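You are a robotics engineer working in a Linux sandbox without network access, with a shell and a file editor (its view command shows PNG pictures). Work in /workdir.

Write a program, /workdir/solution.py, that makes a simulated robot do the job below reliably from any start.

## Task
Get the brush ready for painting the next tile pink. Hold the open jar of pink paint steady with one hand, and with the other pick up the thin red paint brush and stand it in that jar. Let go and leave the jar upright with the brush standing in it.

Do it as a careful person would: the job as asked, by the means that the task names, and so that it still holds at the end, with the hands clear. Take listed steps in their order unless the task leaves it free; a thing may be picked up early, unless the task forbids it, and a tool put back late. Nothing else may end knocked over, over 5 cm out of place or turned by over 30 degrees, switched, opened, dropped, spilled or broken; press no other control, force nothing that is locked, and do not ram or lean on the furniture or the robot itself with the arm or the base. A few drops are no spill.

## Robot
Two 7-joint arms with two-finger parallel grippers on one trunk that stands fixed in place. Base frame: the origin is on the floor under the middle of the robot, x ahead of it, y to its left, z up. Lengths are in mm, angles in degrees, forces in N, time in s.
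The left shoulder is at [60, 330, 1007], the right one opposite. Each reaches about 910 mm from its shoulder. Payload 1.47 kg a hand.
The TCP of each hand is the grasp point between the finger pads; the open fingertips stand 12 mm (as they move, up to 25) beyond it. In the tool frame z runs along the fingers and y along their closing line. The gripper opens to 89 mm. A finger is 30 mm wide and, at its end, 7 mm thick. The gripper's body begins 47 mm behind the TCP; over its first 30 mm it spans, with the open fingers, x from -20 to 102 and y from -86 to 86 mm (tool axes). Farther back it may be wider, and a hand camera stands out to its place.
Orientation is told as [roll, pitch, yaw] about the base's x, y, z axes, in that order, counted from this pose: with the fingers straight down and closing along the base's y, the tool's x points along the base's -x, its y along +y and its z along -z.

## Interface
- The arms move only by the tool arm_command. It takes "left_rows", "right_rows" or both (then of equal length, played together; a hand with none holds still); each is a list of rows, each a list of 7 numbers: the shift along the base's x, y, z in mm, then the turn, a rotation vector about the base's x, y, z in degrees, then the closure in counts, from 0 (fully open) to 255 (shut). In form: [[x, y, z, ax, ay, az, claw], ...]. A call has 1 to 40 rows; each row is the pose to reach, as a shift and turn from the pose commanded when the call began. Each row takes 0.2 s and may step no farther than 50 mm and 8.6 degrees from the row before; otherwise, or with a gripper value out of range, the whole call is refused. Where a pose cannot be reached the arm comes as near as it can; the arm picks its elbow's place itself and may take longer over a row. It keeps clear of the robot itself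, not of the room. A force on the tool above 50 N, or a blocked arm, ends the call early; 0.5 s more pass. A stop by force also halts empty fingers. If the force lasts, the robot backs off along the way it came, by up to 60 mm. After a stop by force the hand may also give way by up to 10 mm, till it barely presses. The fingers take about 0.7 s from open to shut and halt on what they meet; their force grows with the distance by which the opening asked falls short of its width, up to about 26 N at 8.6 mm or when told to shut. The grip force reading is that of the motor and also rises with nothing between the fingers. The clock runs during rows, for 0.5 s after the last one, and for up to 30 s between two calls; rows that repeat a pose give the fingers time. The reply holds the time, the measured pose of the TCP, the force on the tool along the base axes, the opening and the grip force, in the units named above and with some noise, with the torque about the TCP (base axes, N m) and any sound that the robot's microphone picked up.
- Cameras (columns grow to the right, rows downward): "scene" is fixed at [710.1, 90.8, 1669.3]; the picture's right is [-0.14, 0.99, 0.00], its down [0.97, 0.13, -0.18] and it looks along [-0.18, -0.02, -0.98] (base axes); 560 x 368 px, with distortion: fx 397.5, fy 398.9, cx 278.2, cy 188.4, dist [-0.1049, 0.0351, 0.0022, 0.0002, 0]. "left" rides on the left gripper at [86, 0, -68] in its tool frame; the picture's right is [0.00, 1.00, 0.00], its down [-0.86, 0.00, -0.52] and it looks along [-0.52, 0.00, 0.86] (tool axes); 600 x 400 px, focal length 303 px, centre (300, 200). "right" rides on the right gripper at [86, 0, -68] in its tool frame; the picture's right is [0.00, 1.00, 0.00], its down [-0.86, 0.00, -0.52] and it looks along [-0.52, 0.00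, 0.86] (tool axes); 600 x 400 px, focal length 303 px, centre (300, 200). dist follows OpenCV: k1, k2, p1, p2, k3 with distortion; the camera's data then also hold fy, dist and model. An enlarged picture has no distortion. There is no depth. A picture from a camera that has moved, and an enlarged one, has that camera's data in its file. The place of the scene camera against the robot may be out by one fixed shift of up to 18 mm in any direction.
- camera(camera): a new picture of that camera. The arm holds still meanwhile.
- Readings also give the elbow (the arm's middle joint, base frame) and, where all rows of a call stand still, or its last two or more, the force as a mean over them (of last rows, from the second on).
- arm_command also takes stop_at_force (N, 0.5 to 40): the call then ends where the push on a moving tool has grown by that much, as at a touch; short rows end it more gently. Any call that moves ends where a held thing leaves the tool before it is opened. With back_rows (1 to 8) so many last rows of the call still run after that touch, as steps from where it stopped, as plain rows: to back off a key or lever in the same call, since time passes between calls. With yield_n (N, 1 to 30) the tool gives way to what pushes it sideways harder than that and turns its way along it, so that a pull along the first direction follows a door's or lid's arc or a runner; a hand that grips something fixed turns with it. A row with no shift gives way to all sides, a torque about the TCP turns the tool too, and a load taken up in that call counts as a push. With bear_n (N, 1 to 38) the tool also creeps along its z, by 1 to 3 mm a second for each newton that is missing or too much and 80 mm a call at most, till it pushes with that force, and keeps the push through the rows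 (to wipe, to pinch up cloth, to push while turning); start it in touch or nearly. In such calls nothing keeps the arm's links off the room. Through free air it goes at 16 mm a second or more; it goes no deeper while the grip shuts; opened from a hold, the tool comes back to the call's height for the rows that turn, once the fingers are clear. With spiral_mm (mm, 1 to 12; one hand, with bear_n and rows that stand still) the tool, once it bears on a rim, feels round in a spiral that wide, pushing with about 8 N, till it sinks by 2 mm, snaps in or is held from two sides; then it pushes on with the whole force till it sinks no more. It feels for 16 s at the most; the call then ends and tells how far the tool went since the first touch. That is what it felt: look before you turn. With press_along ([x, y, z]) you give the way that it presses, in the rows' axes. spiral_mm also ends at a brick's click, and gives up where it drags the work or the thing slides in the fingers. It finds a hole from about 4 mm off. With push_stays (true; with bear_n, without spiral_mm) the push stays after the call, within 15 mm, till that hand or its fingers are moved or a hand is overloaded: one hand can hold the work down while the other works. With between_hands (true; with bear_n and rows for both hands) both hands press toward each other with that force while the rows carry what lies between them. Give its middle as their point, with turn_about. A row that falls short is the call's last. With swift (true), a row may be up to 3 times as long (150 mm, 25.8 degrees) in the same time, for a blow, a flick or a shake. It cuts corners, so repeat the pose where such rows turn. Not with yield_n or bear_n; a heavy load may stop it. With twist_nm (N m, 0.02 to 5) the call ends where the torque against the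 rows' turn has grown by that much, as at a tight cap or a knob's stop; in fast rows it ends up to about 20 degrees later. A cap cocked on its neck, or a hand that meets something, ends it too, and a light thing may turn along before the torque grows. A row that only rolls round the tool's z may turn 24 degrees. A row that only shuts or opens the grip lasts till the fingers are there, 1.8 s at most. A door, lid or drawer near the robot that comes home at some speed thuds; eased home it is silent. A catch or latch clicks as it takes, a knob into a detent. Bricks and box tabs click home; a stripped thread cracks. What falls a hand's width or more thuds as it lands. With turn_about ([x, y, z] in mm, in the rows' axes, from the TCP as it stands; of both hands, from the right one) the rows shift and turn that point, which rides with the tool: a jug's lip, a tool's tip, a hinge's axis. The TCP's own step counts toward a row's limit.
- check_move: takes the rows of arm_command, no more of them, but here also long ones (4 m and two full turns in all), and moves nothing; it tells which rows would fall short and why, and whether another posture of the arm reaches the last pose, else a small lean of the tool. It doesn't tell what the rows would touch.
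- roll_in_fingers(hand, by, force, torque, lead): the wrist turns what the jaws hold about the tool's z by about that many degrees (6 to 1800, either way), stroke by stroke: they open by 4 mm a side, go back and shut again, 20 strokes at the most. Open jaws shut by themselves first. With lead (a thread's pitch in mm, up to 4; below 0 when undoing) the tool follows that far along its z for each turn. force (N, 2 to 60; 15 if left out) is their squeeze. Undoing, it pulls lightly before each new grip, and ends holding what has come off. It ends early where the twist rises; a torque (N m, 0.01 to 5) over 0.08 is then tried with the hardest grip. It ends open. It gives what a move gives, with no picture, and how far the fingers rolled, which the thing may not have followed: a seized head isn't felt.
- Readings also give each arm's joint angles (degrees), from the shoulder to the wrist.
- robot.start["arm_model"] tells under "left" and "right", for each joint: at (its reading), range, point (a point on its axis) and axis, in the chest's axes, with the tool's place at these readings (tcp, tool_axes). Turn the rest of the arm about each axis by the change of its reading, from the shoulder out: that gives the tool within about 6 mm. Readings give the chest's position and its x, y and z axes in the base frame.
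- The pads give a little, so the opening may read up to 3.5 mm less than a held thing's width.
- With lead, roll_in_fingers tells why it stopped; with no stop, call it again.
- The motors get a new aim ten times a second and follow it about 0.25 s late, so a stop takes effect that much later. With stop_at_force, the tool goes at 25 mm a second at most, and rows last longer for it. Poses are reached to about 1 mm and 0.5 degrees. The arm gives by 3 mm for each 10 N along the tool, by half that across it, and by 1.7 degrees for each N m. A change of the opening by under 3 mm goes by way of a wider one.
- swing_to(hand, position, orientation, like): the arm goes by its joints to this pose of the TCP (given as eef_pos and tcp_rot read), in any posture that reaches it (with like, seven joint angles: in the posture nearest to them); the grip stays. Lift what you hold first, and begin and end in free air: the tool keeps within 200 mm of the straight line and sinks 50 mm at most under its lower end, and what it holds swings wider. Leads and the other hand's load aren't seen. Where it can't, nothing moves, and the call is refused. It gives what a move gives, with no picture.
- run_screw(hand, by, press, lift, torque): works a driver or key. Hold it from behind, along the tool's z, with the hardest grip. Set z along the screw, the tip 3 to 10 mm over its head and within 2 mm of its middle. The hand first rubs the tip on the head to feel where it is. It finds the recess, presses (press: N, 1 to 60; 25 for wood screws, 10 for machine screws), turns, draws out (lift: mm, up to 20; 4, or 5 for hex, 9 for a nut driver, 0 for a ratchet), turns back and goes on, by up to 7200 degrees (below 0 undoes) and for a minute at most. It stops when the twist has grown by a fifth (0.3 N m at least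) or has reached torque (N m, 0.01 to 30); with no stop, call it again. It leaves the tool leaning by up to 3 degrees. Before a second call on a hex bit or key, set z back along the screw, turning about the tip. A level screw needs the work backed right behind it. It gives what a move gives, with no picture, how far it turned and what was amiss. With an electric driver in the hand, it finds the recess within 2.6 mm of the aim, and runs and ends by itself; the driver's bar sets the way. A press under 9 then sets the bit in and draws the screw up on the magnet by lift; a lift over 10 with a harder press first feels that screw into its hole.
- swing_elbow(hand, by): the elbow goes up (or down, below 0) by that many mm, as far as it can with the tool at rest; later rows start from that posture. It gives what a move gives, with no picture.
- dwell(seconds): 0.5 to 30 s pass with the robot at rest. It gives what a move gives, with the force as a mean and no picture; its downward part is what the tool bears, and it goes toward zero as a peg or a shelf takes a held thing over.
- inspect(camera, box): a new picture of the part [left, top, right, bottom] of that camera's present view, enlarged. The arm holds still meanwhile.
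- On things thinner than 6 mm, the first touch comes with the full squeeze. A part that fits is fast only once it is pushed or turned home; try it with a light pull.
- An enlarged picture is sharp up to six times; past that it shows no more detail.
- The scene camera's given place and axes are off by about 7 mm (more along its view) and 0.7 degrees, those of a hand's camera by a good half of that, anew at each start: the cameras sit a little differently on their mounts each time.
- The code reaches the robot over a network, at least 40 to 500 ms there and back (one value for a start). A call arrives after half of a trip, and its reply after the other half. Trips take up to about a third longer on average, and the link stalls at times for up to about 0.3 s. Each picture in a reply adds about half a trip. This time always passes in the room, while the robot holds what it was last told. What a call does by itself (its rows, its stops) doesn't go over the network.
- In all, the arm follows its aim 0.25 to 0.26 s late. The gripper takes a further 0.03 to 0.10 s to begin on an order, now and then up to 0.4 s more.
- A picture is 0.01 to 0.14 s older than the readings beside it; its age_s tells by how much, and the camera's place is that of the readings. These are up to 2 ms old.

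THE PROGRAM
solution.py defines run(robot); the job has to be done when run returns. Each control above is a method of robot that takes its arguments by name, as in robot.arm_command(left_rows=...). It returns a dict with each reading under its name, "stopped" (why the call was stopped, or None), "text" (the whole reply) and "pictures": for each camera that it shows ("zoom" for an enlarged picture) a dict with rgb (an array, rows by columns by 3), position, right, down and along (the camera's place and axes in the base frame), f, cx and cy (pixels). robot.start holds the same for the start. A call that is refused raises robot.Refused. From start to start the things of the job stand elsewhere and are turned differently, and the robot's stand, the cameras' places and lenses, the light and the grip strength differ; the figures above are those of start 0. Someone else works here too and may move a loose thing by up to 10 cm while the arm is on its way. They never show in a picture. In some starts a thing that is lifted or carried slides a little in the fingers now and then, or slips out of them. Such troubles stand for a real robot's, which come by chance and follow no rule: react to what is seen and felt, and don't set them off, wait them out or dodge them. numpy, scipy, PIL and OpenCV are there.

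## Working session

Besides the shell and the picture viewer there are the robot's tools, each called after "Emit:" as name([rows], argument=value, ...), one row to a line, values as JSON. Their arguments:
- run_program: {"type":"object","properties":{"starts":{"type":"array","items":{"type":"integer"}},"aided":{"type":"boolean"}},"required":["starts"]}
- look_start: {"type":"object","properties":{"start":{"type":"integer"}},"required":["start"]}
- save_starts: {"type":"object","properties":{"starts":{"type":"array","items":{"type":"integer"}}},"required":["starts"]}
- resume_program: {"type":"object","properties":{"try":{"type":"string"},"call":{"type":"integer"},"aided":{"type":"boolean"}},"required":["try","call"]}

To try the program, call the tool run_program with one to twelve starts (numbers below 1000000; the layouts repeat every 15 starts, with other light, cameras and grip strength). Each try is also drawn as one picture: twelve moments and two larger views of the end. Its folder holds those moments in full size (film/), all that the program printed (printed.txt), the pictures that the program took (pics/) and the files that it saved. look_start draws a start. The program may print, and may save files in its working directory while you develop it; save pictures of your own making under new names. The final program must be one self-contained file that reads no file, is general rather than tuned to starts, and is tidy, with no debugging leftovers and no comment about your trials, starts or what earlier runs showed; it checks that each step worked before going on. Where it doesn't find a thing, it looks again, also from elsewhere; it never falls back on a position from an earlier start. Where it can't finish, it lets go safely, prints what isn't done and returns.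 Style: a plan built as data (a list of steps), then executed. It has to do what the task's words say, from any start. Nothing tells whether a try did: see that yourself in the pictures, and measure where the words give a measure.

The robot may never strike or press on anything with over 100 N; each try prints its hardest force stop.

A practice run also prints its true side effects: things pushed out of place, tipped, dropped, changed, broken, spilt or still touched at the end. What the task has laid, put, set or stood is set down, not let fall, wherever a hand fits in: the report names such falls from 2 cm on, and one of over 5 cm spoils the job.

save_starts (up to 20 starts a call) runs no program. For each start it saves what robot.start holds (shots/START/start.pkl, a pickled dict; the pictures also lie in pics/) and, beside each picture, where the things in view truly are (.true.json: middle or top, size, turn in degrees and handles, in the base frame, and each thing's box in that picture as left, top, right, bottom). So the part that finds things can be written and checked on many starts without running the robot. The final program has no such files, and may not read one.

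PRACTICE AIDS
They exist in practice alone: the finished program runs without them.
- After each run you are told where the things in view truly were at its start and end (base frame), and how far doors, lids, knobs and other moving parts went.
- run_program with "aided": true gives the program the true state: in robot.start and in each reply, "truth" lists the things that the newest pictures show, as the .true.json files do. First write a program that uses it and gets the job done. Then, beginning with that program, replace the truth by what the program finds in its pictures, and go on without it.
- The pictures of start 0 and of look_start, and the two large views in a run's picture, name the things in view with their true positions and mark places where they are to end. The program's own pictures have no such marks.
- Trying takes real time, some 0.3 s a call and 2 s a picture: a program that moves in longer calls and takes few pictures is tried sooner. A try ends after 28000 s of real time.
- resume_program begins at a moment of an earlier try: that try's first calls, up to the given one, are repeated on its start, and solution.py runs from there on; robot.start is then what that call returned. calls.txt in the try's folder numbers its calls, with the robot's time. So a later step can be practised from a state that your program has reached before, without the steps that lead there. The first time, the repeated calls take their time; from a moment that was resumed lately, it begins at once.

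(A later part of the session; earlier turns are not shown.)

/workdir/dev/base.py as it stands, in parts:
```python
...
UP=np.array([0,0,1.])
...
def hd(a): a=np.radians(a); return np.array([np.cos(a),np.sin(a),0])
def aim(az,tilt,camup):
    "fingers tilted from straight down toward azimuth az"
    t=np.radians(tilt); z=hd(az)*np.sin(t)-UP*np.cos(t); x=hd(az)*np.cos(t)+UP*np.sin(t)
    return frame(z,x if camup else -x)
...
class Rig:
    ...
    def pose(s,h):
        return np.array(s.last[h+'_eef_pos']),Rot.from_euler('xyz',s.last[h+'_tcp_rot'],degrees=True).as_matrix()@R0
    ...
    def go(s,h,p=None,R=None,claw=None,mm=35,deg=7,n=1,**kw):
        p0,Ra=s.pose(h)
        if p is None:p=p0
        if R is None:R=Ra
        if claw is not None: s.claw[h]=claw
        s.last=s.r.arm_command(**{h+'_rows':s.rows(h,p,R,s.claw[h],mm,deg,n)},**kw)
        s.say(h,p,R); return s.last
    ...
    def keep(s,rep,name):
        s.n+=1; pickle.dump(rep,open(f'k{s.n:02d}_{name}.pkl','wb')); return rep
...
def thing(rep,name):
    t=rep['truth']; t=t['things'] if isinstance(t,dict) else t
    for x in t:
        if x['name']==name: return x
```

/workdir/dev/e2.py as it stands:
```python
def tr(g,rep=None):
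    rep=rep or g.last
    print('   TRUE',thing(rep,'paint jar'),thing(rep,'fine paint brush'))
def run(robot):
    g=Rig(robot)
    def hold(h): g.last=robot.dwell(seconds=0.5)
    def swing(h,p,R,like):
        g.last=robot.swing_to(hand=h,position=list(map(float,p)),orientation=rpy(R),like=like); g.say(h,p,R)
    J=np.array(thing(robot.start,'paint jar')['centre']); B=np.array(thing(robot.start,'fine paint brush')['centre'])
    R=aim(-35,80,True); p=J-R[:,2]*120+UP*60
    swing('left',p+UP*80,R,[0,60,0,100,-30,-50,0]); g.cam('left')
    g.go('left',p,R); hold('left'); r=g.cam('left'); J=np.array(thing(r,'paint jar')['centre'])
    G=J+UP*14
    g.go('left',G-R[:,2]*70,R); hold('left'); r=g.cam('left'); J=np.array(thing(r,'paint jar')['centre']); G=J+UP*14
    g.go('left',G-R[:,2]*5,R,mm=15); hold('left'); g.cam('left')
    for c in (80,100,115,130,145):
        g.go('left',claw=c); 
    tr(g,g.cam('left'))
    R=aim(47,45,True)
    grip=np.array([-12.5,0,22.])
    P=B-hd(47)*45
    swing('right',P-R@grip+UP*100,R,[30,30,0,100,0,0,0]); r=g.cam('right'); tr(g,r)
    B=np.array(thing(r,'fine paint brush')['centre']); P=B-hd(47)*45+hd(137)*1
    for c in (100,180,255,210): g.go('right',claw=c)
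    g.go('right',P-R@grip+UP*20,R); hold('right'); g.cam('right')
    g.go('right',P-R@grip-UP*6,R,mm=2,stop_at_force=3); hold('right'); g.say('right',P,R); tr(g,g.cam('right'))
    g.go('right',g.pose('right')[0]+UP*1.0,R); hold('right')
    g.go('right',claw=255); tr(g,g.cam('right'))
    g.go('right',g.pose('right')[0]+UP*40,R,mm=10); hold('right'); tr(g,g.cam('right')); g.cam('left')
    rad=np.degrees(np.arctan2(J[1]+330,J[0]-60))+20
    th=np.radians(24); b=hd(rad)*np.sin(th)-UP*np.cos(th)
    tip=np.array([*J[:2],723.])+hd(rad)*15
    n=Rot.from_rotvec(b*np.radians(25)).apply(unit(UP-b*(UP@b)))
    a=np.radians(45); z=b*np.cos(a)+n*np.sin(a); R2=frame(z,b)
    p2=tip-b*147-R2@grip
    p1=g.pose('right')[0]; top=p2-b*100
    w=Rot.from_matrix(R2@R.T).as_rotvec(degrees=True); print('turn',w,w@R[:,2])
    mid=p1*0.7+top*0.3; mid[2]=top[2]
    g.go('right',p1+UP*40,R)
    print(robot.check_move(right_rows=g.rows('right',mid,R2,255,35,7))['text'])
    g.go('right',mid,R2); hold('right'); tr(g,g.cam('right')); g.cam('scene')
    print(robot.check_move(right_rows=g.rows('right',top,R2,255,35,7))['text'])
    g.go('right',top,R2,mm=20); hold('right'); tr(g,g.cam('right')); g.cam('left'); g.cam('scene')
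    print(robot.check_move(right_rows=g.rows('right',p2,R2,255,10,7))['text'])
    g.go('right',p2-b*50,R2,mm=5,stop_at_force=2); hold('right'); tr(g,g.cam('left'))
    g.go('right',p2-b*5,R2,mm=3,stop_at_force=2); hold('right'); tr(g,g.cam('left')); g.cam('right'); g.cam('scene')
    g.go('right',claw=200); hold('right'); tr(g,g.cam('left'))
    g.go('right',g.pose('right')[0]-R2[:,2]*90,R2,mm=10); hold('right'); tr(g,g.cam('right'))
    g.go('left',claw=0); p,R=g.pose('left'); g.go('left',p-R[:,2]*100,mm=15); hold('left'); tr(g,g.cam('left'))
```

View /workdir/v/a.png

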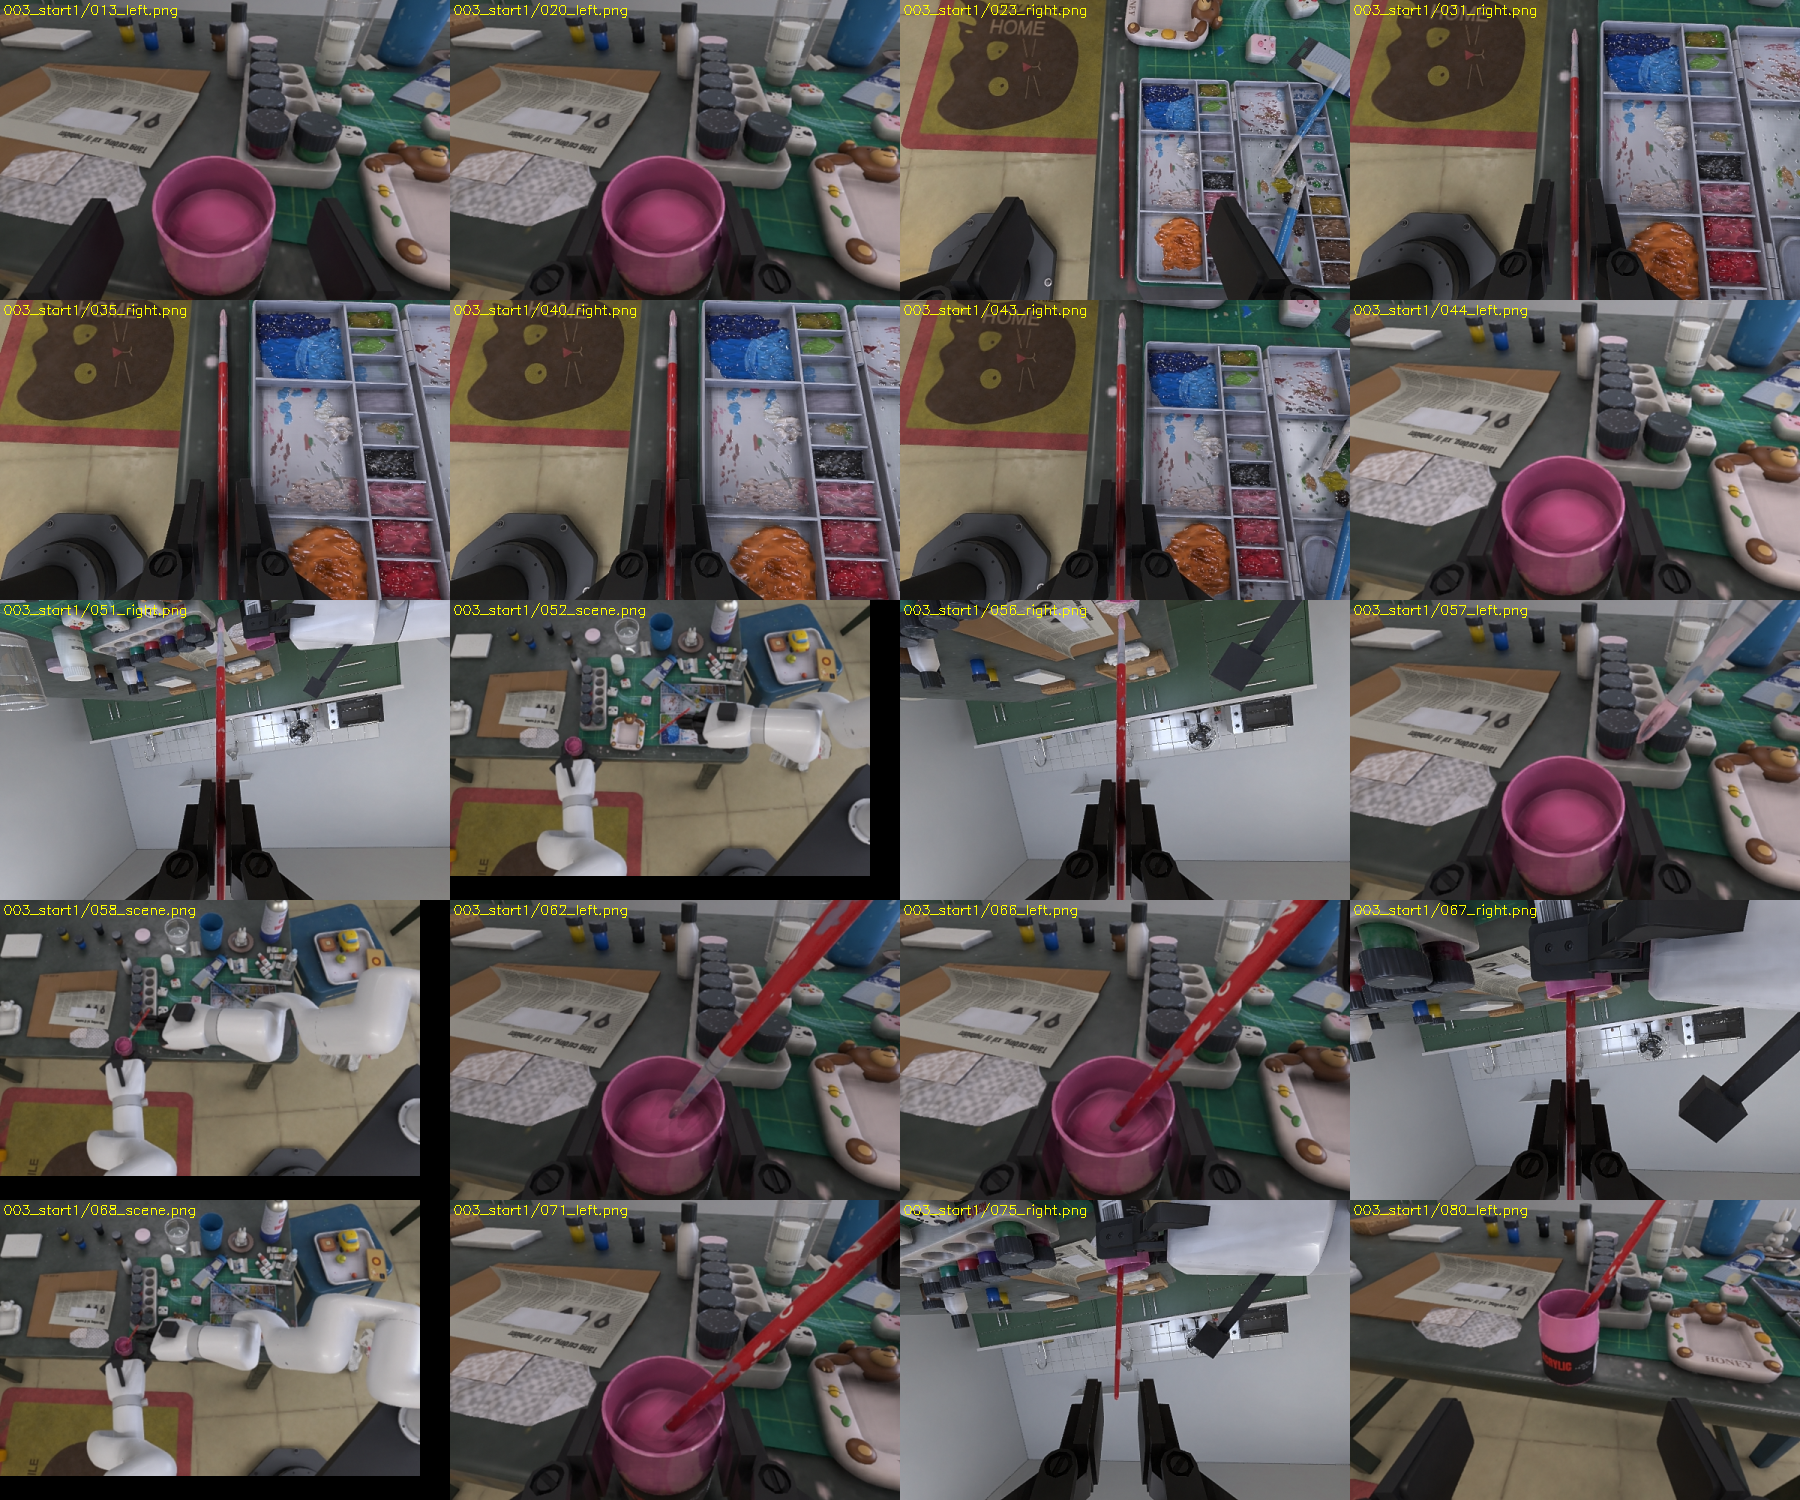

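```bash
cd /workdir; python3 - <<'EOF'
s=open('dev/e2.py').read()
s=s.replace("""    print('   TRUE',thing(rep,'paint jar'),thing(rep,'fine paint brush'))""",
"""    j,b=thing(rep,'paint jar'),thing(rep,'fine paint brush')
    p,R=g.pose('right')
    print('   TRUE',g.n,j and (j['centre'],j['tilt']),b and (b['centre'],b['yaw'],b['tilt'],np.round(R.T@(b['centre']-p))))""")
s=s.replace("""def run(robot):
    g=Rig(robot)
""","""def view(P,R,d): return P-R@(np.array([86,0,-68.])+d*np.array([-.5175,0,.8557]))
def run(robot):
    g=Rig(robot)
    oc=g.cam
    def cam(c):
        r=oc(c); r['state']=g.last; g.n-=1; g.keep(r,c); tr(g,r); return r
    g.cam=cam
""")
s=s.replace("""    swing('left',p+UP*80,R,[0,60,0,100,-30,-50,0]); g.cam('left')
""","""    Rv=aim(-10,50,True); swing('left',view(J,Rv,280),Rv,[0,60,0,100,-10,-40,0]); hold(0); g.cam('left')
    Rv=aim(-50,55,True); g.go('left',view(J,Rv,260),Rv); hold(0); g.cam('left')
    Rv=aim(-20,80,True); g.go('left',view(J,Rv,280),Rv); hold(0); g.cam('left')
""")
s=s.replace("""    swing('right',P-R@grip+UP*100,R,[30,30,0,100,0,0,0]); r=g.cam('right'); tr(g,r)
""","""    Rv=Rot.from_rotvec(hd(47)*np.radians(15)).as_matrix()@aim(17,25,True); swing('right',view(B,Rv,280),Rv,[30,30,0,120,0,0,0]); hold(0); g.cam('right')
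    Rv=Rot.from_rotvec(hd(47)*np.radians(-15)).as_matrix()@aim(67,35,True); g.go('right',view(B,Rv,260),Rv); hold(0); g.cam('right')
    Rv=aim(37,55,True); g.go('right',view(B,Rv,280),Rv); hold(0); g.cam('right')
    g.go('right',P-R@grip+UP*80,R); hold(0); r=g.cam('right')
""")
s=s.replace("for c in (80,100,115,130,145):","for c in (105,135):").replace("for c in (100,180,255,210):","for c in (210,):")
import re
s=re.sub(r"tr\(g,(g\.cam\('\w+'\))\)",r"\1",s)
s=s.replace("top=p2-b*100","top=p2-b*90")
s=s.replace("g.go('right',p2-b*5,R2,mm=3,stop_at_force=2)","g.go('right',p2+b*4,R2,mm=2,stop_at_force=2)")
open('dev/e3.py','w').write(s)
EOF
cat dev/base.py dev/e3.py > solution.py
```

```text
(no output)
```

Emit:
run_program(starts=[0,2,3,4,5,6,7,8,10,11,12,13], aided=true)

```text
start 0: the program ran to its end; ended at 70 s after 79 calls; force stops 0; side effects: brush red on the floor; picture: runs/004_start0/film.png
truly, at the start (base frame, mm): paint jar middle [783.0, 194.0, 754.0], turned 128.0 degrees; fine paint brush middle [545.0, -55.0, 723.0], turned -43.0 degrees; sanding disc middle [540.0, -165.0, 720.0], turned -135.0 degrees; folding palette middle [592.0, -101.0, 728.0], turned -135.0 degrees; spray bottle button middle [629.0, -329.0, 861.0], slid to -0.0 (shut 0.0, open 4.0); flat paint brush middle [610.0, -202.0, 737.0], turned -70.0 degrees; spray head middle [629.0, -329.0, 788.0], turned -115.0 degrees
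truly, at the end (base frame, mm): paint jar middle [783.0, 195.0, 754.0], turned 128.0 degrees; fine paint brush middle [539.0, 428.0, 7.0], turned -92.0 degrees; paint pot cap middle [826.0, 115.0, 763.0], turned 10.0 degrees; paint pot middle [826.0, 115.0, 746.0], turned 10.0 degrees; paint pot cap middle [803.0, 89.0, 763.0], turned 19.0 degrees; paint pot middle [803.0, 89.0, 746.0], turned 19.0 degrees; bubble wrap middle [897.0, 251.0, 724.0], its own corners [[921.0, 300.0, 739.0], [857.0, 224.0, 735.0], [876.0, 201.0, 738.0], [939.0, 277.0, 735.0]], 90% lying open; folding palette middle [592.0, -102.0, 728.0], turned -135.0 degrees; bear dish middle [724.0, 43.0, 736.0], turned -139.0 degrees; paint pot cap middle [851.0, 93.0, 763.0], turned 1.0 degrees; piglet tile middle [759.0, -63.0, 730.0], turned -143.0 degrees; panda tile middle [804.0, 33.0, 730.0], turned -137.0 degrees; cutting mat middle [746.0, -88.0, 721.0], turned -135.0 degrees; paint pot cap middle [876.0, 72.0, 763.0], turned -8.0 degrees; paint pot middle [876.0, 72.0, 746.0], turned -8.0 degrees; sanding disc middle [540.0, -165.0, 720.0], turned -135.0 degrees
truly, parts that move: spray bottle button slides from 0 (shut) to 4 (open) mm: -0 at the start, -0 to -0 on the way, -0 at the end; palette lid turns from 0 (shut) to 180 (open) degrees: 180 at the start, 180 to 180 on the way, 180 at the end
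.0, 862.0], 86.0, 129, array([18.,  1., 56.]))
right hand would fall short: row 3, 4, 5, 6, 7, 8, 9 (row 3: joint 2, 7 at its end (1 is at the shoulder); short by 14.0 mm and 4.0 degrees; another posture of the arm reaches the last pose)
right t 55.5 at [592.5  -5.3 909.9] err 173.4 43.1 F [0.0, 0.1, 0.0] gap 5.4 25.1 q [109.4, 117.6, -96.9, 129.6, 149.8, 67.0, -175.2] stop None []
   TRUE 19 ([783.0, 195.0, 754.0], 0) ([623.0, 28.0, 872.0], 103.0, 138, array([19.,  0., 56.]))
   TRUE 20 ([783.0, 195.0, 754.0], 0) ([623.0, 28.0, 872.0], 103.0, 138, array([19.,  0., 56.]))
   TRUE 21 ([783.0, 195.0, 754.0], 0) ([623.0, 28.0, 872.0], 103.0, 138, array([19.,  0., 56.]))
right hand would fall short: row 1, 2, 3, 4, 5, 6, 7, 8, 9, 10, 11, 12, 13, 14, 15, 16, 17, 18, 19, 20, 21, 22 (row 1: joint 2, 7 at its end (1 is at the shoulder); short by 4.0 mm and 1.0 degrees; another posture of the arm reaches the last pose)
right t 58.0 at [ 5.962e+02 -8.000e-01  9.095e+02] err 181.7 42.7 F [-0.6, -0.2, -0.2] gap 5.4 24.8 q [108.9, 117.8, -97.1, 128.4, 149.8, 65.9, -175.1] stop None []
   TRUE 22 ([783.0, 195.0, 754.0], 0) ([627.0, 32.0, 872.0], 103.0, 138, array([18.,  0., 56.]))
right t 60.1 at [600.1   4.7 908. ] err 204.5 42.0 F [0.2, 0.1, -0.5] gap 5.4 24.9 q [108.1, 117.9, -97.5, 127.0, 149.7, 65.7, -175.3] stop None []
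   TRUE 23 ([783.0, 195.0, 754.0], 0) ([631.0, 38.0, 870.0], 103.0, 138, array([18.,  0., 56.]))
   TRUE 24 ([783.0, 195.0, 754.0], 0) ([631.0, 38.0, 870.0], 103.0, 138, array([18.,  0., 56.]))
   TRUE 25 ([783.0, 195.0, 754.0], 0) ([631.0, 38.0, 870.0], 103.0, 138, array([18.,  0., 56.]))
right t 62.5 at [600.1   4.5 908. ] err 0.1 0.0 F [0.6, 0.4, 0.1] gap 18.8 0.1 q [108.1, 117.9, -97.5, 127.0, 149.7, 65.7, -175.3] stop None []
   TRUE 26 ([783.0, 195.0, 754.0], 0) ([539.0, 428.0, 7.0], -92.0, 90, array([ 770., -267.,  575.]))
right t 64.4 at [598.6   4.7 909.1] err 88.6 42.0 F [-1.0, 0.0, -1.0] gap 18.8 0.2 q [108.5, 118.0, -97.7, 127.1, 148.7, 65.4, -174.7] stop None []
   TRUE 27 ([783.0, 195.0, 754.0], 0) ([539.0, 428.0, 7.0], -92.0, 90, array([ 774., -260.,  575.]))
left t 66.8 at [778.6 198.4 769. ] err 0.0 0.0 F [0.7, -0.5, 0.8] gap 88.7 0.1 q [-18.9, 81.7, 23.5, 76.8, -57.0, -48.4, 4.4] stop None []
left t 68.9 at [698.3 257.5 785.8] err 2.8 0.0 F [0.5, -0.2, 0.0] gap 88.7 0.0 q [-27.0, 69.3, 18.7, 102.1, -56.0, -60.1, -2.2] stop None []
   TRUE 28 ([783.0, 195.0, 754.0], 0) ([539.0, 428.0, 7.0], -92.0, 90, array([ 774., -261.,  575.]))

start 2: the program ran to its end; ended at 76 s after 79 calls; force stops 0; side effects: none; picture: runs/004_start2/film.png
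truly, at the start (base frame, mm): paint jar middle [805.0, 128.0, 756.0], turned -84.0 degrees; fine paint brush middle [545.0, -126.0, 723.0], turned -43.0 degrees; spray bottle button middle [629.0, -399.0, 861.0], slid to -0.0 (shut 0.0, open 4.0); sanding disc middle [540.0, -235.0, 720.0], turned -135.0 degrees; folding palette middle [592.0, -172.0, 728.0], turned -135.0 degrees; spray head middle [629.0, -399.0, 788.0], turned -115.0 degrees; flat paint brush middle [610.0, -273.0, 737.0], turned -70.0 degrees; palette lid middle [665.0, -246.0, 725.0], turned to 180.0 degrees (shut 0.0, open 180.0); spray bottle middle [629.0, -399.0, 780.0], turned -115.0 degrees; marker middle [652.0, -344.0, 729.0], turned -48.0 degrees; round paint brush middle [717.0, -223.0, 736.0], turned 97.0 degrees; marker cap middle [706.0, -296.0, 730.0], turned -48.0 degrees; cutting mat middle [746.0, -159.0, 721.0], turned -135.0 degrees; paint tube middle [690.0, -362.0, 729.0], turned -98.0 degrees; piglet tile middle [759.0, -133.0, 730.0], turned -143.0 degrees; bear dish middle [724.0, -27.0, 736.0], turned -139.0 degrees
truly, at the end (base frame, mm): paint jar middle [807.0, 129.0, 756.0], turned -84.0 degrees; fine paint brush middle [616.0, -154.0, 736.0], turned 6.0 degrees; paint pot cap middle [826.0, 44.0, 763.0], turned 10.0 degrees; paint pot middle [826.0, 44.0, 746.0], turned 10.0 degrees; bubble wrap middle [897.0, 180.0, 724.0], its own corners [[921.0, 230.0, 739.0], [857.0, 154.0, 735.0], [876.0, 131.0, 738.0], [939.0, 206.0, 735.0]], 90% lying open; paint pot cap middle [803.0, 18.0, 763.0], turned 19.0 degrees; paint pot middle [803.0, 18.0, 746.0], turned 19.0 degrees; folding palette middle [592.0, -172.0, 728.0], turned -135.0 degrees; paint pot cap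 middle [851.0, 23.0, 763.0], turned 1.0 degrees; bear dish middle [724.0, -27.0, 736.0], turned -139.0 degrees; sanding disc middle [540.0, -235.0, 720.0], turned -135.0 degrees; paint pot cap middle [876.0, 1.0, 763.0], turned -8.0 degrees; paint pot middle [876.0, 1.0, 746.0], turned -8.0 degrees; panda tile middle [804.0, -38.0, 730.0], turned -137.0 degrees; flat paint brush middle [611.0, -273.0, 737.0], turned -70.0 degrees; palette lid middle [666.0, -246.0, 725.0], turned to 180.0 degrees (shut 0.0, open 180.0)
truly, parts that move: spray bottle button slides from 0 (shut) to 4 (open) mm: -0 at the start, -0 to -0 on the way, -0 at the end; palette lid turns from 0 (shut) to 180 (open) degrees: 180 at the start, 180 to 180 on the way, 180 at the end
array([16., -0., 55.]))
right hand would fall short: row 1, 2, 3, 4, 5, 6, 7 (row 1: joint 2, 7 at its end (1 is at the shoulder); short by 30.0 mm and 7.0 degrees; another posture of the arm reaches the last pose)
right t 59.2 at [ 559.8 -111.3  907.3] err 239.6 48.0 F [-0.2, -0.3, 0.0] gap 5.1 26.3 q [113.6, 118.0, -92.2, 146.1, 150.4, 75.9, -175.5] stop None []
   TRUE 19 ([806.0, 129.0, 756.0], 2) ([592.0, -81.0, 870.0], 86.0, 136, array([17., -0., 55.]))
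   TRUE 20 ([806.0, 129.0, 756.0], 2) ([592.0, -81.0, 870.0], 86.0, 136, array([17., -0., 55.]))
   TRUE 21 ([806.0, 129.0, 756.0], 2) ([592.0, -81.0, 870.0], 86.0, 136, array([17., -0., 55.]))
right hand would fall short: row 2, 3, 4, 5, 6, 7, 8, 9, 10, 11, 12, 13, 14, 15, 16, 17, 18, 19, 20, 21, 22, 23, 24, 25, 26, 27, 28 (row 2: joint 2, 7 at its end (1 is at the shoulder); short by 9.0 mm and 3.0 degrees; another posture of the arm reaches the last pose)
right t 62.2 at [ 562.7 -105.6  907.1] err 248.0 47.6 F [-0.2, -0.3, 0.2] gap 5.1 26.8 q [113.4, 118.3, -92.5, 145.1, 150.0, 75.0, -175.0] stop None []
   TRUE 22 ([806.0, 129.0, 756.0], 2) ([595.0, -76.0, 870.0], 87.0, 136, array([16., -0., 55.]))
right t 64.6 at [566.9 -99.6 906.8] err 268.4 47.1 F [-1.0, -1.1, 0.3] gap 5.1 26.6 q [113.1, 117.6, -92.8, 143.6, 149.3, 73.4, -175.3] stop None []
   TRUE 23 ([806.0, 129.0, 756.0], 2) ([600.0, -70.0, 870.0], 87.0, 137, array([16.,  0., 55.]))
   TRUE 24 ([806.0, 129.0, 756.0], 2) ([600.0, -70.0, 870.0], 87.0, 137, array([16.,  0., 55.]))
   TRUE 25 ([806.0, 129.0, 756.0], 2) ([600.0, -70.0, 870.0], 87.0, 137, array([16.,  0., 55.]))
right t 67.6 at [566.9 -99.7 906.9] err 0.0 0.0 F [-0.1, 0.2, -0.6] gap 18.9 0.0 q [113.1, 117.6, -92.8, 143.6, 149.3, 73.4, -175.3] stop None []
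   TRUE 26 ([806.0, 129.0, 756.0], 2) ([616.0, -154.0, 736.0], 6.0, 90, array([  26., -150.,  107.]))
right t 69.8 at [565.9 -98.4 908.3] err 89.4 47.1 F [-0.3, 0.3, 0.4] gap 18.9 0.1 q [113.3, 117.6, -93.0, 143.6, 149.1, 73.4, -175.2] stop None []
   TRUE 27 ([806.0, 129.0, 756.0], 2) ([616.0, -154.0, 736.0], 6.0, 90, array([  25., -151.,  108.]))
left t 72.3 at [801.7 131.7 770.1] err 0.1 0.0 F [-0.1, -0.5, -0.4] gap 88.5 0.2 q [-17.9, 89.5, 38.8, 70.8, -54.9, -37.8, -8.4] stop None []
left t 74.4 at [721.1 187.7 787.5] err 0.5 0.0 F [0.1, -0.3, -0.2] gap 88.5 0.0 q [-27.6, 74.8, 32.2, 100.8, -48.6, -51.6, -15.5] stop None []
   TRUE 28 ([807.0, 129.0, 756.0], 3) ([616.0, -154.0, 736.0], 6.0, 90, array([  25., -151.,  108.]))

start 3: the program ran to its end; ended at 101 s after 79 calls; force stops 0; side effects: none; picture: runs/004_start3/film.png
truly, at the start (base frame, mm): paint jar middle [809.0, 134.0, 754.0], turned -147.0 degrees; fine paint brush middle [545.0, -126.0, 723.0], turned -43.0 degrees; sanding disc middle [540.0, -235.0, 720.0], turned -135.0 degrees; folding palette middle [592.0, -172.0, 728.0], turned -135.0 degrees; spray bottle button middle [629.0, -400.0, 861.0], slid to -0.0 (shut 0.0, open 4.0); flat paint brush middle [610.0, -273.0, 737.0], turned -70.0 degrees; spray head middle [629.0, -400.0, 788.0], turned -115.0 degrees; palette lid middle [665.0, -246.0, 725.0], turned to 180.0 degrees (shut 0.0, open 180.0); spray bottle middle [629.0, -400.0, 780.0], turned -115.0 degrees; round paint brush middle [717.0, -224.0, 736.0], turned 97.0 degrees; marker middle [652.0, -344.0, 729.0], turned -48.0 degrees; bear dish middle [724.0, -28.0, 736.0], turned -139.0 degrees; marker cap middle [706.0, -296.0, 730.0], turned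 -48.0 degrees; cutting mat middle [746.0, -159.0, 721.0], turned -135.0 degrees; piglet tile middle [759.0, -134.0, 730.0], turned -143.0 degrees
truly, at the end (base frame, mm): paint jar middle [809.0, 134.0, 754.0], turned -147.0 degrees; fine paint brush middle [621.0, -176.0, 739.0], turned 171.0 degrees; paint pot cap middle [826.0, 44.0, 763.0], turned 10.0 degrees; bubble wrap middle [897.0, 180.0, 724.0], its own corners [[921.0, 229.0, 739.0], [857.0, 153.0, 735.0], [876.0, 131.0, 738.0], [939.0, 206.0, 735.0]], 90% lying open; paint pot middle [826.0, 44.0, 746.0], turned 10.0 degrees; paint pot cap middle [803.0, 18.0, 763.0], turned 19.0 degrees; paint pot middle [803.0, 18.0, 746.0], turned 19.0 degrees; folding palette middle [592.0, -172.0, 728.0], turned -135.0 degrees; paint pot cap middle [851.0, 22.0, 763.0], turned 1.0 degrees; bear dish middle [724.0, -28.0, 736.0], turned -139.0 degrees; sanding disc middle [540.0, -235.0, 720.0], turned -135.0 degrees; paint pot cap middle [876.0, 1.0, 763.0], turned -8.0 degrees; paint pot middle [876.0, 1.0, 746.0], turned -8.0 degrees; panda tile middle [804.0, -38.0, 730.0], turned -137.0 degrees; flat paint brush middle [610.0, -273.0, 737.0], turned -70.0 degrees; palette lid middle [665.0, -246.0, 725.0], turned to 180.0 degrees (shut 0.0, open 180.0)
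truly, parts that move: spray bottle button slides from 0 (shut) to 4 (open) mm: -0 at the start, -0 to -0 on the way, -0 at the end; palette lid turns from 0 (shut) to 180 (open) degrees: 180 at the start, 180 to 180 on the way, 180 at the end
y([17.,  1., 54.]))
right hand would fall short: row 1, 2, 3, 4, 5, 6, 7, 8 (row 1: joint 2, 7 at its end (1 is at the shoulder); short by 26.0 mm and 6.0 degrees; another posture of the arm reaches the last pose)
right t 76.9 at [ 562.9 -104.9  907.1] err 240.1 47.8 F [-0.1, 1.4, 0.4] gap 5.6 25.0 q [113.2, 118.3, -92.7, 145.0, 150.0, 75.4, -174.9] stop None []
   TRUE 19 ([809.0, 134.0, 754.0], 0) ([594.0, -74.0, 871.0], 94.0, 135, array([17.,  1., 54.]))
   TRUE 20 ([809.0, 134.0, 754.0], 0) ([594.0, -74.0, 871.0], 94.0, 135, array([17.,  1., 54.]))
   TRUE 21 ([809.0, 134.0, 754.0], 0) ([594.0, -74.0, 871.0], 94.0, 135, array([17.,  1., 54.]))
right hand would fall short: row 2, 3, 4, 5, 6, 7, 8, 9, 10, 11, 12, 13, 14, 15, 16, 17, 18, 19, 20, 21, 22, 23, 24, 25, 26, 27, 28 (row 2: joint 2, 7 at its end (1 is at the shoulder); short by 9.0 mm and 3.0 degrees; another posture of the arm reaches the last pose)
right t 81.9 at [566.9 -99.7 907.8] err 248.0 47.2 F [0.6, -0.6, -0.2] gap 5.6 24.6 q [112.7, 117.8, -93.2, 143.6, 149.2, 74.2, -175.3] stop None []
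   TRUE 22 ([809.0, 134.0, 755.0], 0) ([599.0, -70.0, 871.0], 95.0, 136, array([17.,  0., 55.]))
right t 85.2 at [572.3 -92.7 906.2] err 266.7 46.8 F [-0.4, -0.3, 0.6] gap 5.6 25.1 q [112.2, 118.1, -93.4, 141.9, 149.0, 73.1, -174.8] stop None []
   TRUE 23 ([809.0, 134.0, 754.0], 0) ([604.0, -63.0, 870.0], 95.0, 136, array([17.,  1., 54.]))
   TRUE 24 ([809.0, 134.0, 754.0], 0) ([604.0, -63.0, 870.0], 95.0, 136, array([17.,  1., 54.]))
   TRUE 25 ([809.0, 134.0, 754.0], 0) ([604.0, -63.0, 870.0], 95.0, 136, array([17.,  1., 54.]))
right t 89.7 at [572.3 -92.8 906.2] err 0.0 0.0 F [-0.9, 0.4, -0.4] gap 18.7 0.2 q [112.2, 118.1, -93.4, 141.9, 149.0, 73.1, -174.8] stop None []
   TRUE 26 ([809.0, 134.0, 754.0], 0) ([621.0, -176.0, 739.0], 171.0, 92, array([   8., -168.,   95.]))
right t 92.8 at [570.7 -92.3 907.3] err 88.6 46.5 F [0.1, 0.0, -0.2] gap 18.7 0.0 q [112.6, 118.3, -93.5, 142.1, 148.6, 72.9, -174.8] stop None []
   TRUE 27 ([809.0, 134.0, 755.0], 0) ([621.0, -176.0, 739.0], 171.0, 92, array([   9., -168.,   97.]))
left t 96.8 at [805.4 136.3 769.7] err 0.0 0.0 F [-0.2, -0.4, -0.2] gap 89.0 0.0 q [-15.2, 88.3, 33.3, 67.7, -55.8, -39.5, -1.5] stop None []
left t 99.1 at [724.3 193.1 787.6] err 0.7 0.1 F [-0.2, 0.1, -0.1] gap 89.0 0.1 q [-24.2, 73.0, 27.1, 98.9, -48.9, -53.8, -10.0] stop None []
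   TRUE 28 ([809.0, 134.0, 754.0], 0) ([621.0, -176.0, 739.0], 171.0, 92, array([   9., -168.,   97.]))

start 4: the program ran to its end; ended at 77 s after 79 calls; force stops 0; side effects: none; picture: runs/004_start4/film.png
truly, at the start (base frame, mm): paint jar middle [796.0, 125.0, 756.0], turned -40.0 degrees; fine paint brush middle [545.0, -126.0, 723.0], turned -43.0 degrees; folding palette middle [592.0, -172.0, 728.0], turned -135.0 degrees; sanding disc middle [540.0, -235.0, 720.0], turned -135.0 degrees; flat paint brush middle [610.0, -273.0, 737.0], turned -70.0 degrees; spray bottle button middle [629.0, -399.0, 861.0], slid to -0.0 (shut 0.0, open 4.0); spray head middle [629.0, -399.0, 788.0], turned -115.0 degrees; palette lid middle [665.0, -246.0, 725.0], turned to 180.0 degrees (shut 0.0, open 180.0); round paint brush middle [717.0, -223.0, 736.0], turned 97.0 degrees; spray bottle middle [629.0, -399.0, 780.0], turned -115.0 degrees; marker middle [652.0, -344.0, 729.0], turned -48.0 degrees; bear dish middle [724.0, -27.0, 736.0], turned -139.0 degrees; marker cap middle [706.0, -296.0, 730.0], turned -48.0 degrees; cutting mat middle [746.0, -159.0, 721.0], turned -135.0 degrees; piglet tile middle [759.0, -133.0, 730.0], turned -143.0 degrees; paint tube middle [690.0, -362.0, 729.0], turned -98.0 degrees
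truly, at the end (base frame, mm): paint jar middle [797.0, 125.0, 756.0], turned -40.0 degrees; fine paint brush middle [613.0, -157.0, 736.0], turned 9.0 degrees; paint pot cap middle [826.0, 44.0, 763.0], turned 10.0 degrees; paint pot middle [826.0, 44.0, 746.0], turned 10.0 degrees; paint pot cap middle [803.0, 18.0, 763.0], turned 19.0 degrees; paint pot middle [803.0, 18.0, 746.0], turned 19.0 degrees; bubble wrap middle [897.0, 180.0, 724.0], its own corners [[921.0, 230.0, 739.0], [857.0, 154.0, 735.0], [876.0, 131.0, 738.0], [939.0, 206.0, 735.0]], 90% lying open; folding palette middle [592.0, -172.0, 728.0], turned -135.0 degrees; paint pot cap middle [851.0, 23.0, 763.0], turned 1.0 degrees; bear dish middle [724.0, -27.0, 736.0], turned -139.0 degrees; sanding disc middle [540.0, -235.0, 720.0], turned -135.0 degrees; panda tile middle [804.0, -38.0, 730.0], turned -137.0 degrees; paint pot cap middle [876.0, 1.0, 763.0], turned -8.0 degrees; flat paint brush middle [610.0, -273.0, 737.0], turned -70.0 degrees; paint pot middle [876.0, 1.0, 746.0], turned -8.0 degrees; palette lid middle [665.0, -246.0, 725.0], turned to 180.0 degrees (shut 0.0, open 180.0)
truly, parts that move: spray bottle button slides from 0 (shut) to 4 (open) mm: -0 at the start, -0 to -0 on the way, -0 at the end; palette lid turns from 0 (shut) to 180 (open) degrees: 180 at the start, 180 to 180 on the way, 180 at the end
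 array([18.,  1., 55.]))
right hand would fall short: row 1, 2, 3, 4, 5, 6, 7, 8 (row 1: joint 2, 7 at its end (1 is at the shoulder); short by 24.0 mm and 6.0 degrees; another posture of the arm reaches the last pose)
right t 60.2 at [ 557.2 -111.8  906.7] err 233.4 48.7 F [0.5, 0.1, 0.1] gap 5.7 26.6 q [114.1, 118.0, -92.0, 146.6, 150.4, 75.9, -174.9] stop None []
   TRUE 19 ([796.0, 125.0, 756.0], 3) ([589.0, -79.0, 869.0], 94.0, 134, array([19.,  1., 56.]))
   TRUE 20 ([796.0, 125.0, 756.0], 3) ([589.0, -79.0, 869.0], 94.0, 134, array([19.,  1., 56.]))
   TRUE 21 ([796.0, 125.0, 756.0], 3) ([589.0, -79.0, 869.0], 94.0, 134, array([19.,  1., 56.]))
right hand would fall short: row 2, 3, 4, 5, 6, 7, 8, 9, 10, 11, 12, 13, 14, 15, 16, 17, 18, 19, 20, 21, 22, 23, 24, 25, 26, 27, 28 (row 2: joint 2, 7 at its end (1 is at the shoulder); short by 9.0 mm and 3.0 degrees; another posture of the arm reaches the last pose)
right t 63.2 at [ 560.9 -105.9  907.7] err 241.0 47.9 F [-0.4, 0.5, -0.2] gap 5.7 26.7 q [113.9, 118.4, -92.4, 145.4, 149.9, 74.9, -174.6] stop None []
   TRUE 22 ([796.0, 125.0, 756.0], 3) ([593.0, -74.0, 870.0], 94.0, 135, array([18.,  1., 56.]))
right t 65.7 at [565.7 -99.8 905.9] err 260.9 47.3 F [0.4, 0.7, 0.1] gap 5.7 26.3 q [113.2, 117.7, -92.5, 143.9, 149.9, 73.9, -175.4] stop None []
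   TRUE 23 ([796.0, 125.0, 756.0], 3) ([597.0, -67.0, 868.0], 95.0, 135, array([20.,  1., 56.]))
   TRUE 24 ([796.0, 125.0, 756.0], 3) ([597.0, -67.0, 868.0], 95.0, 135, array([20.,  1., 56.]))
   TRUE 25 ([796.0, 125.0, 756.0], 3) ([597.0, -67.0, 868.0], 95.0, 135, array([20.,  1., 56.]))
right t 68.5 at [565.7 -99.9 906. ] err 0.1 0.1 F [0.0, -0.8, -0.8] gap 18.6 0.0 q [113.3, 117.7, -92.5, 143.9, 149.9, 73.9, -175.4] stop None []
   TRUE 26 ([796.0, 125.0, 756.0], 3) ([613.0, -157.0, 736.0], 9.0, 90, array([  23., -152.,  104.]))
right t 70.7 at [564.1 -99.4 907.1] err 88.6 46.9 F [0.3, -0.5, -0.4] gap 18.6 0.1 q [113.7, 118.0, -92.5, 144.1, 149.6, 73.6, -175.4] stop None []
   TRUE 27 ([796.0, 125.0, 756.0], 3) ([613.0, -157.0, 736.0], 9.0, 90, array([  24., -153.,  106.]))
left t 73.3 at [791.9 127.9 769.8] err 0.0 0.0 F [0.6, 0.4, -0.4] gap 88.4 0.1 q [-18.6, 87.7, 38.9, 75.7, -51.1, -39.1, -12.6] stop None []
left t 75.4 at [711.7 183.6 787.4] err 0.9 0.1 F [0.4, -0.5, -1.0] gap 88.4 0.1 q [-28.2, 74.1, 32.9, 103.8, -46.9, -52.2, -17.9] stop None []
   TRUE 28 ([797.0, 125.0, 756.0], 3) ([613.0, -157.0, 736.0], 9.0, 90, array([  24., -152.,  106.]))

start 5: the program ran to its end; ended at 76 s after 79 calls; force stops 0; side effects: brush red on the floor; picture: runs/004_start5/film.png
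truly, at the start (base frame, mm): paint jar middle [738.0, 78.0, 754.0], turned 169.0 degrees; fine paint brush middle [510.0, -161.0, 723.0], turned -43.0 degrees; spray bottle button middle [594.0, -435.0, 861.0], slid to -0.0 (shut 0.0, open 4.0); sanding disc middle [504.0, -271.0, 720.0], turned -135.0 degrees; spray head middle [594.0, -435.0, 788.0], turned -115.0 degrees; folding palette middle [556.0, -208.0, 728.0], turned -135.0 degrees; flat paint brush middle [575.0, -308.0, 737.0], turned -70.0 degrees; spray bottle middle [594.0, -435.0, 780.0], turned -115.0 degrees; palette lid middle [630.0, -281.0, 725.0], turned to 180.0 degrees (shut 0.0, open 180.0); marker middle [616.0, -379.0, 729.0], turned -48.0 degrees; round paint brush middle [682.0, -259.0, 736.0], turned 97.0 degrees; marker cap middle [671.0, -331.0, 730.0], turned -48.0 degrees; paint tube middle [654.0, -398.0, 729.0], turned -98.0 degrees
truly, at the end (base frame, mm): paint jar middle [737.0, 77.0, 754.0], turned 169.0 degrees; fine paint brush middle [737.0, -199.0, 3.0], turned -105.0 degrees; folding palette middle [557.0, -208.0, 728.0], turned -135.0 degrees; paint pot cap middle [791.0, 9.0, 763.0], turned 10.0 degrees; paint pot middle [791.0, 9.0, 746.0], turned 10.0 degrees; paint pot cap middle [768.0, -17.0, 763.0], turned 19.0 degrees; paint pot middle [768.0, -17.0, 746.0], turned 19.0 degrees; sanding disc middle [504.0, -271.0, 720.0], turned -135.0 degrees; bear dish middle [688.0, -63.0, 736.0], turned -140.0 degrees; bubble wrap middle [862.0, 145.0, 724.0], its own corners [[885.0, 194.0, 739.0], [822.0, 118.0, 735.0], [840.0, 95.0, 738.0], [903.0, 171.0, 735.0]], 90% lying open; paint pot cap middle [816.0, -13.0, 763.0], turned 1.0 degrees; flat paint brush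 middle [576.0, -309.0, 737.0], turned -70.0 degrees; palette lid middle [630.0, -281.0, 725.0], turned to 180.0 degrees (shut 0.0, open 180.0); panda tile middle [768.0, -73.0, 730.0], turned -137.0 degrees; paint pot cap middle [840.0, -35.0, 763.0], turned -8.0 degrees; paint pot middle [840.0, -35.0, 746.0], turned -8.0 degrees
truly, parts that move: spray bottle button slides from 0 (shut) to 4 (open) mm: -0 at the start, -0 to -0 on the way, -0 at the end; palette lid turns from 0 (shut) to 180 (open) degrees: 180 at the start, 180 to 180 on the way, 180 at the end
0, 120, array([17.,  3., 56.]))
right hand would fall short: row 1, 2, 3, 4, 5, 6, 7, 8, 9, 10 (row 1: the arm would meet the robot's body; short by 24.0 mm and 7.0 degrees; another posture of the arm reaches the last pose)
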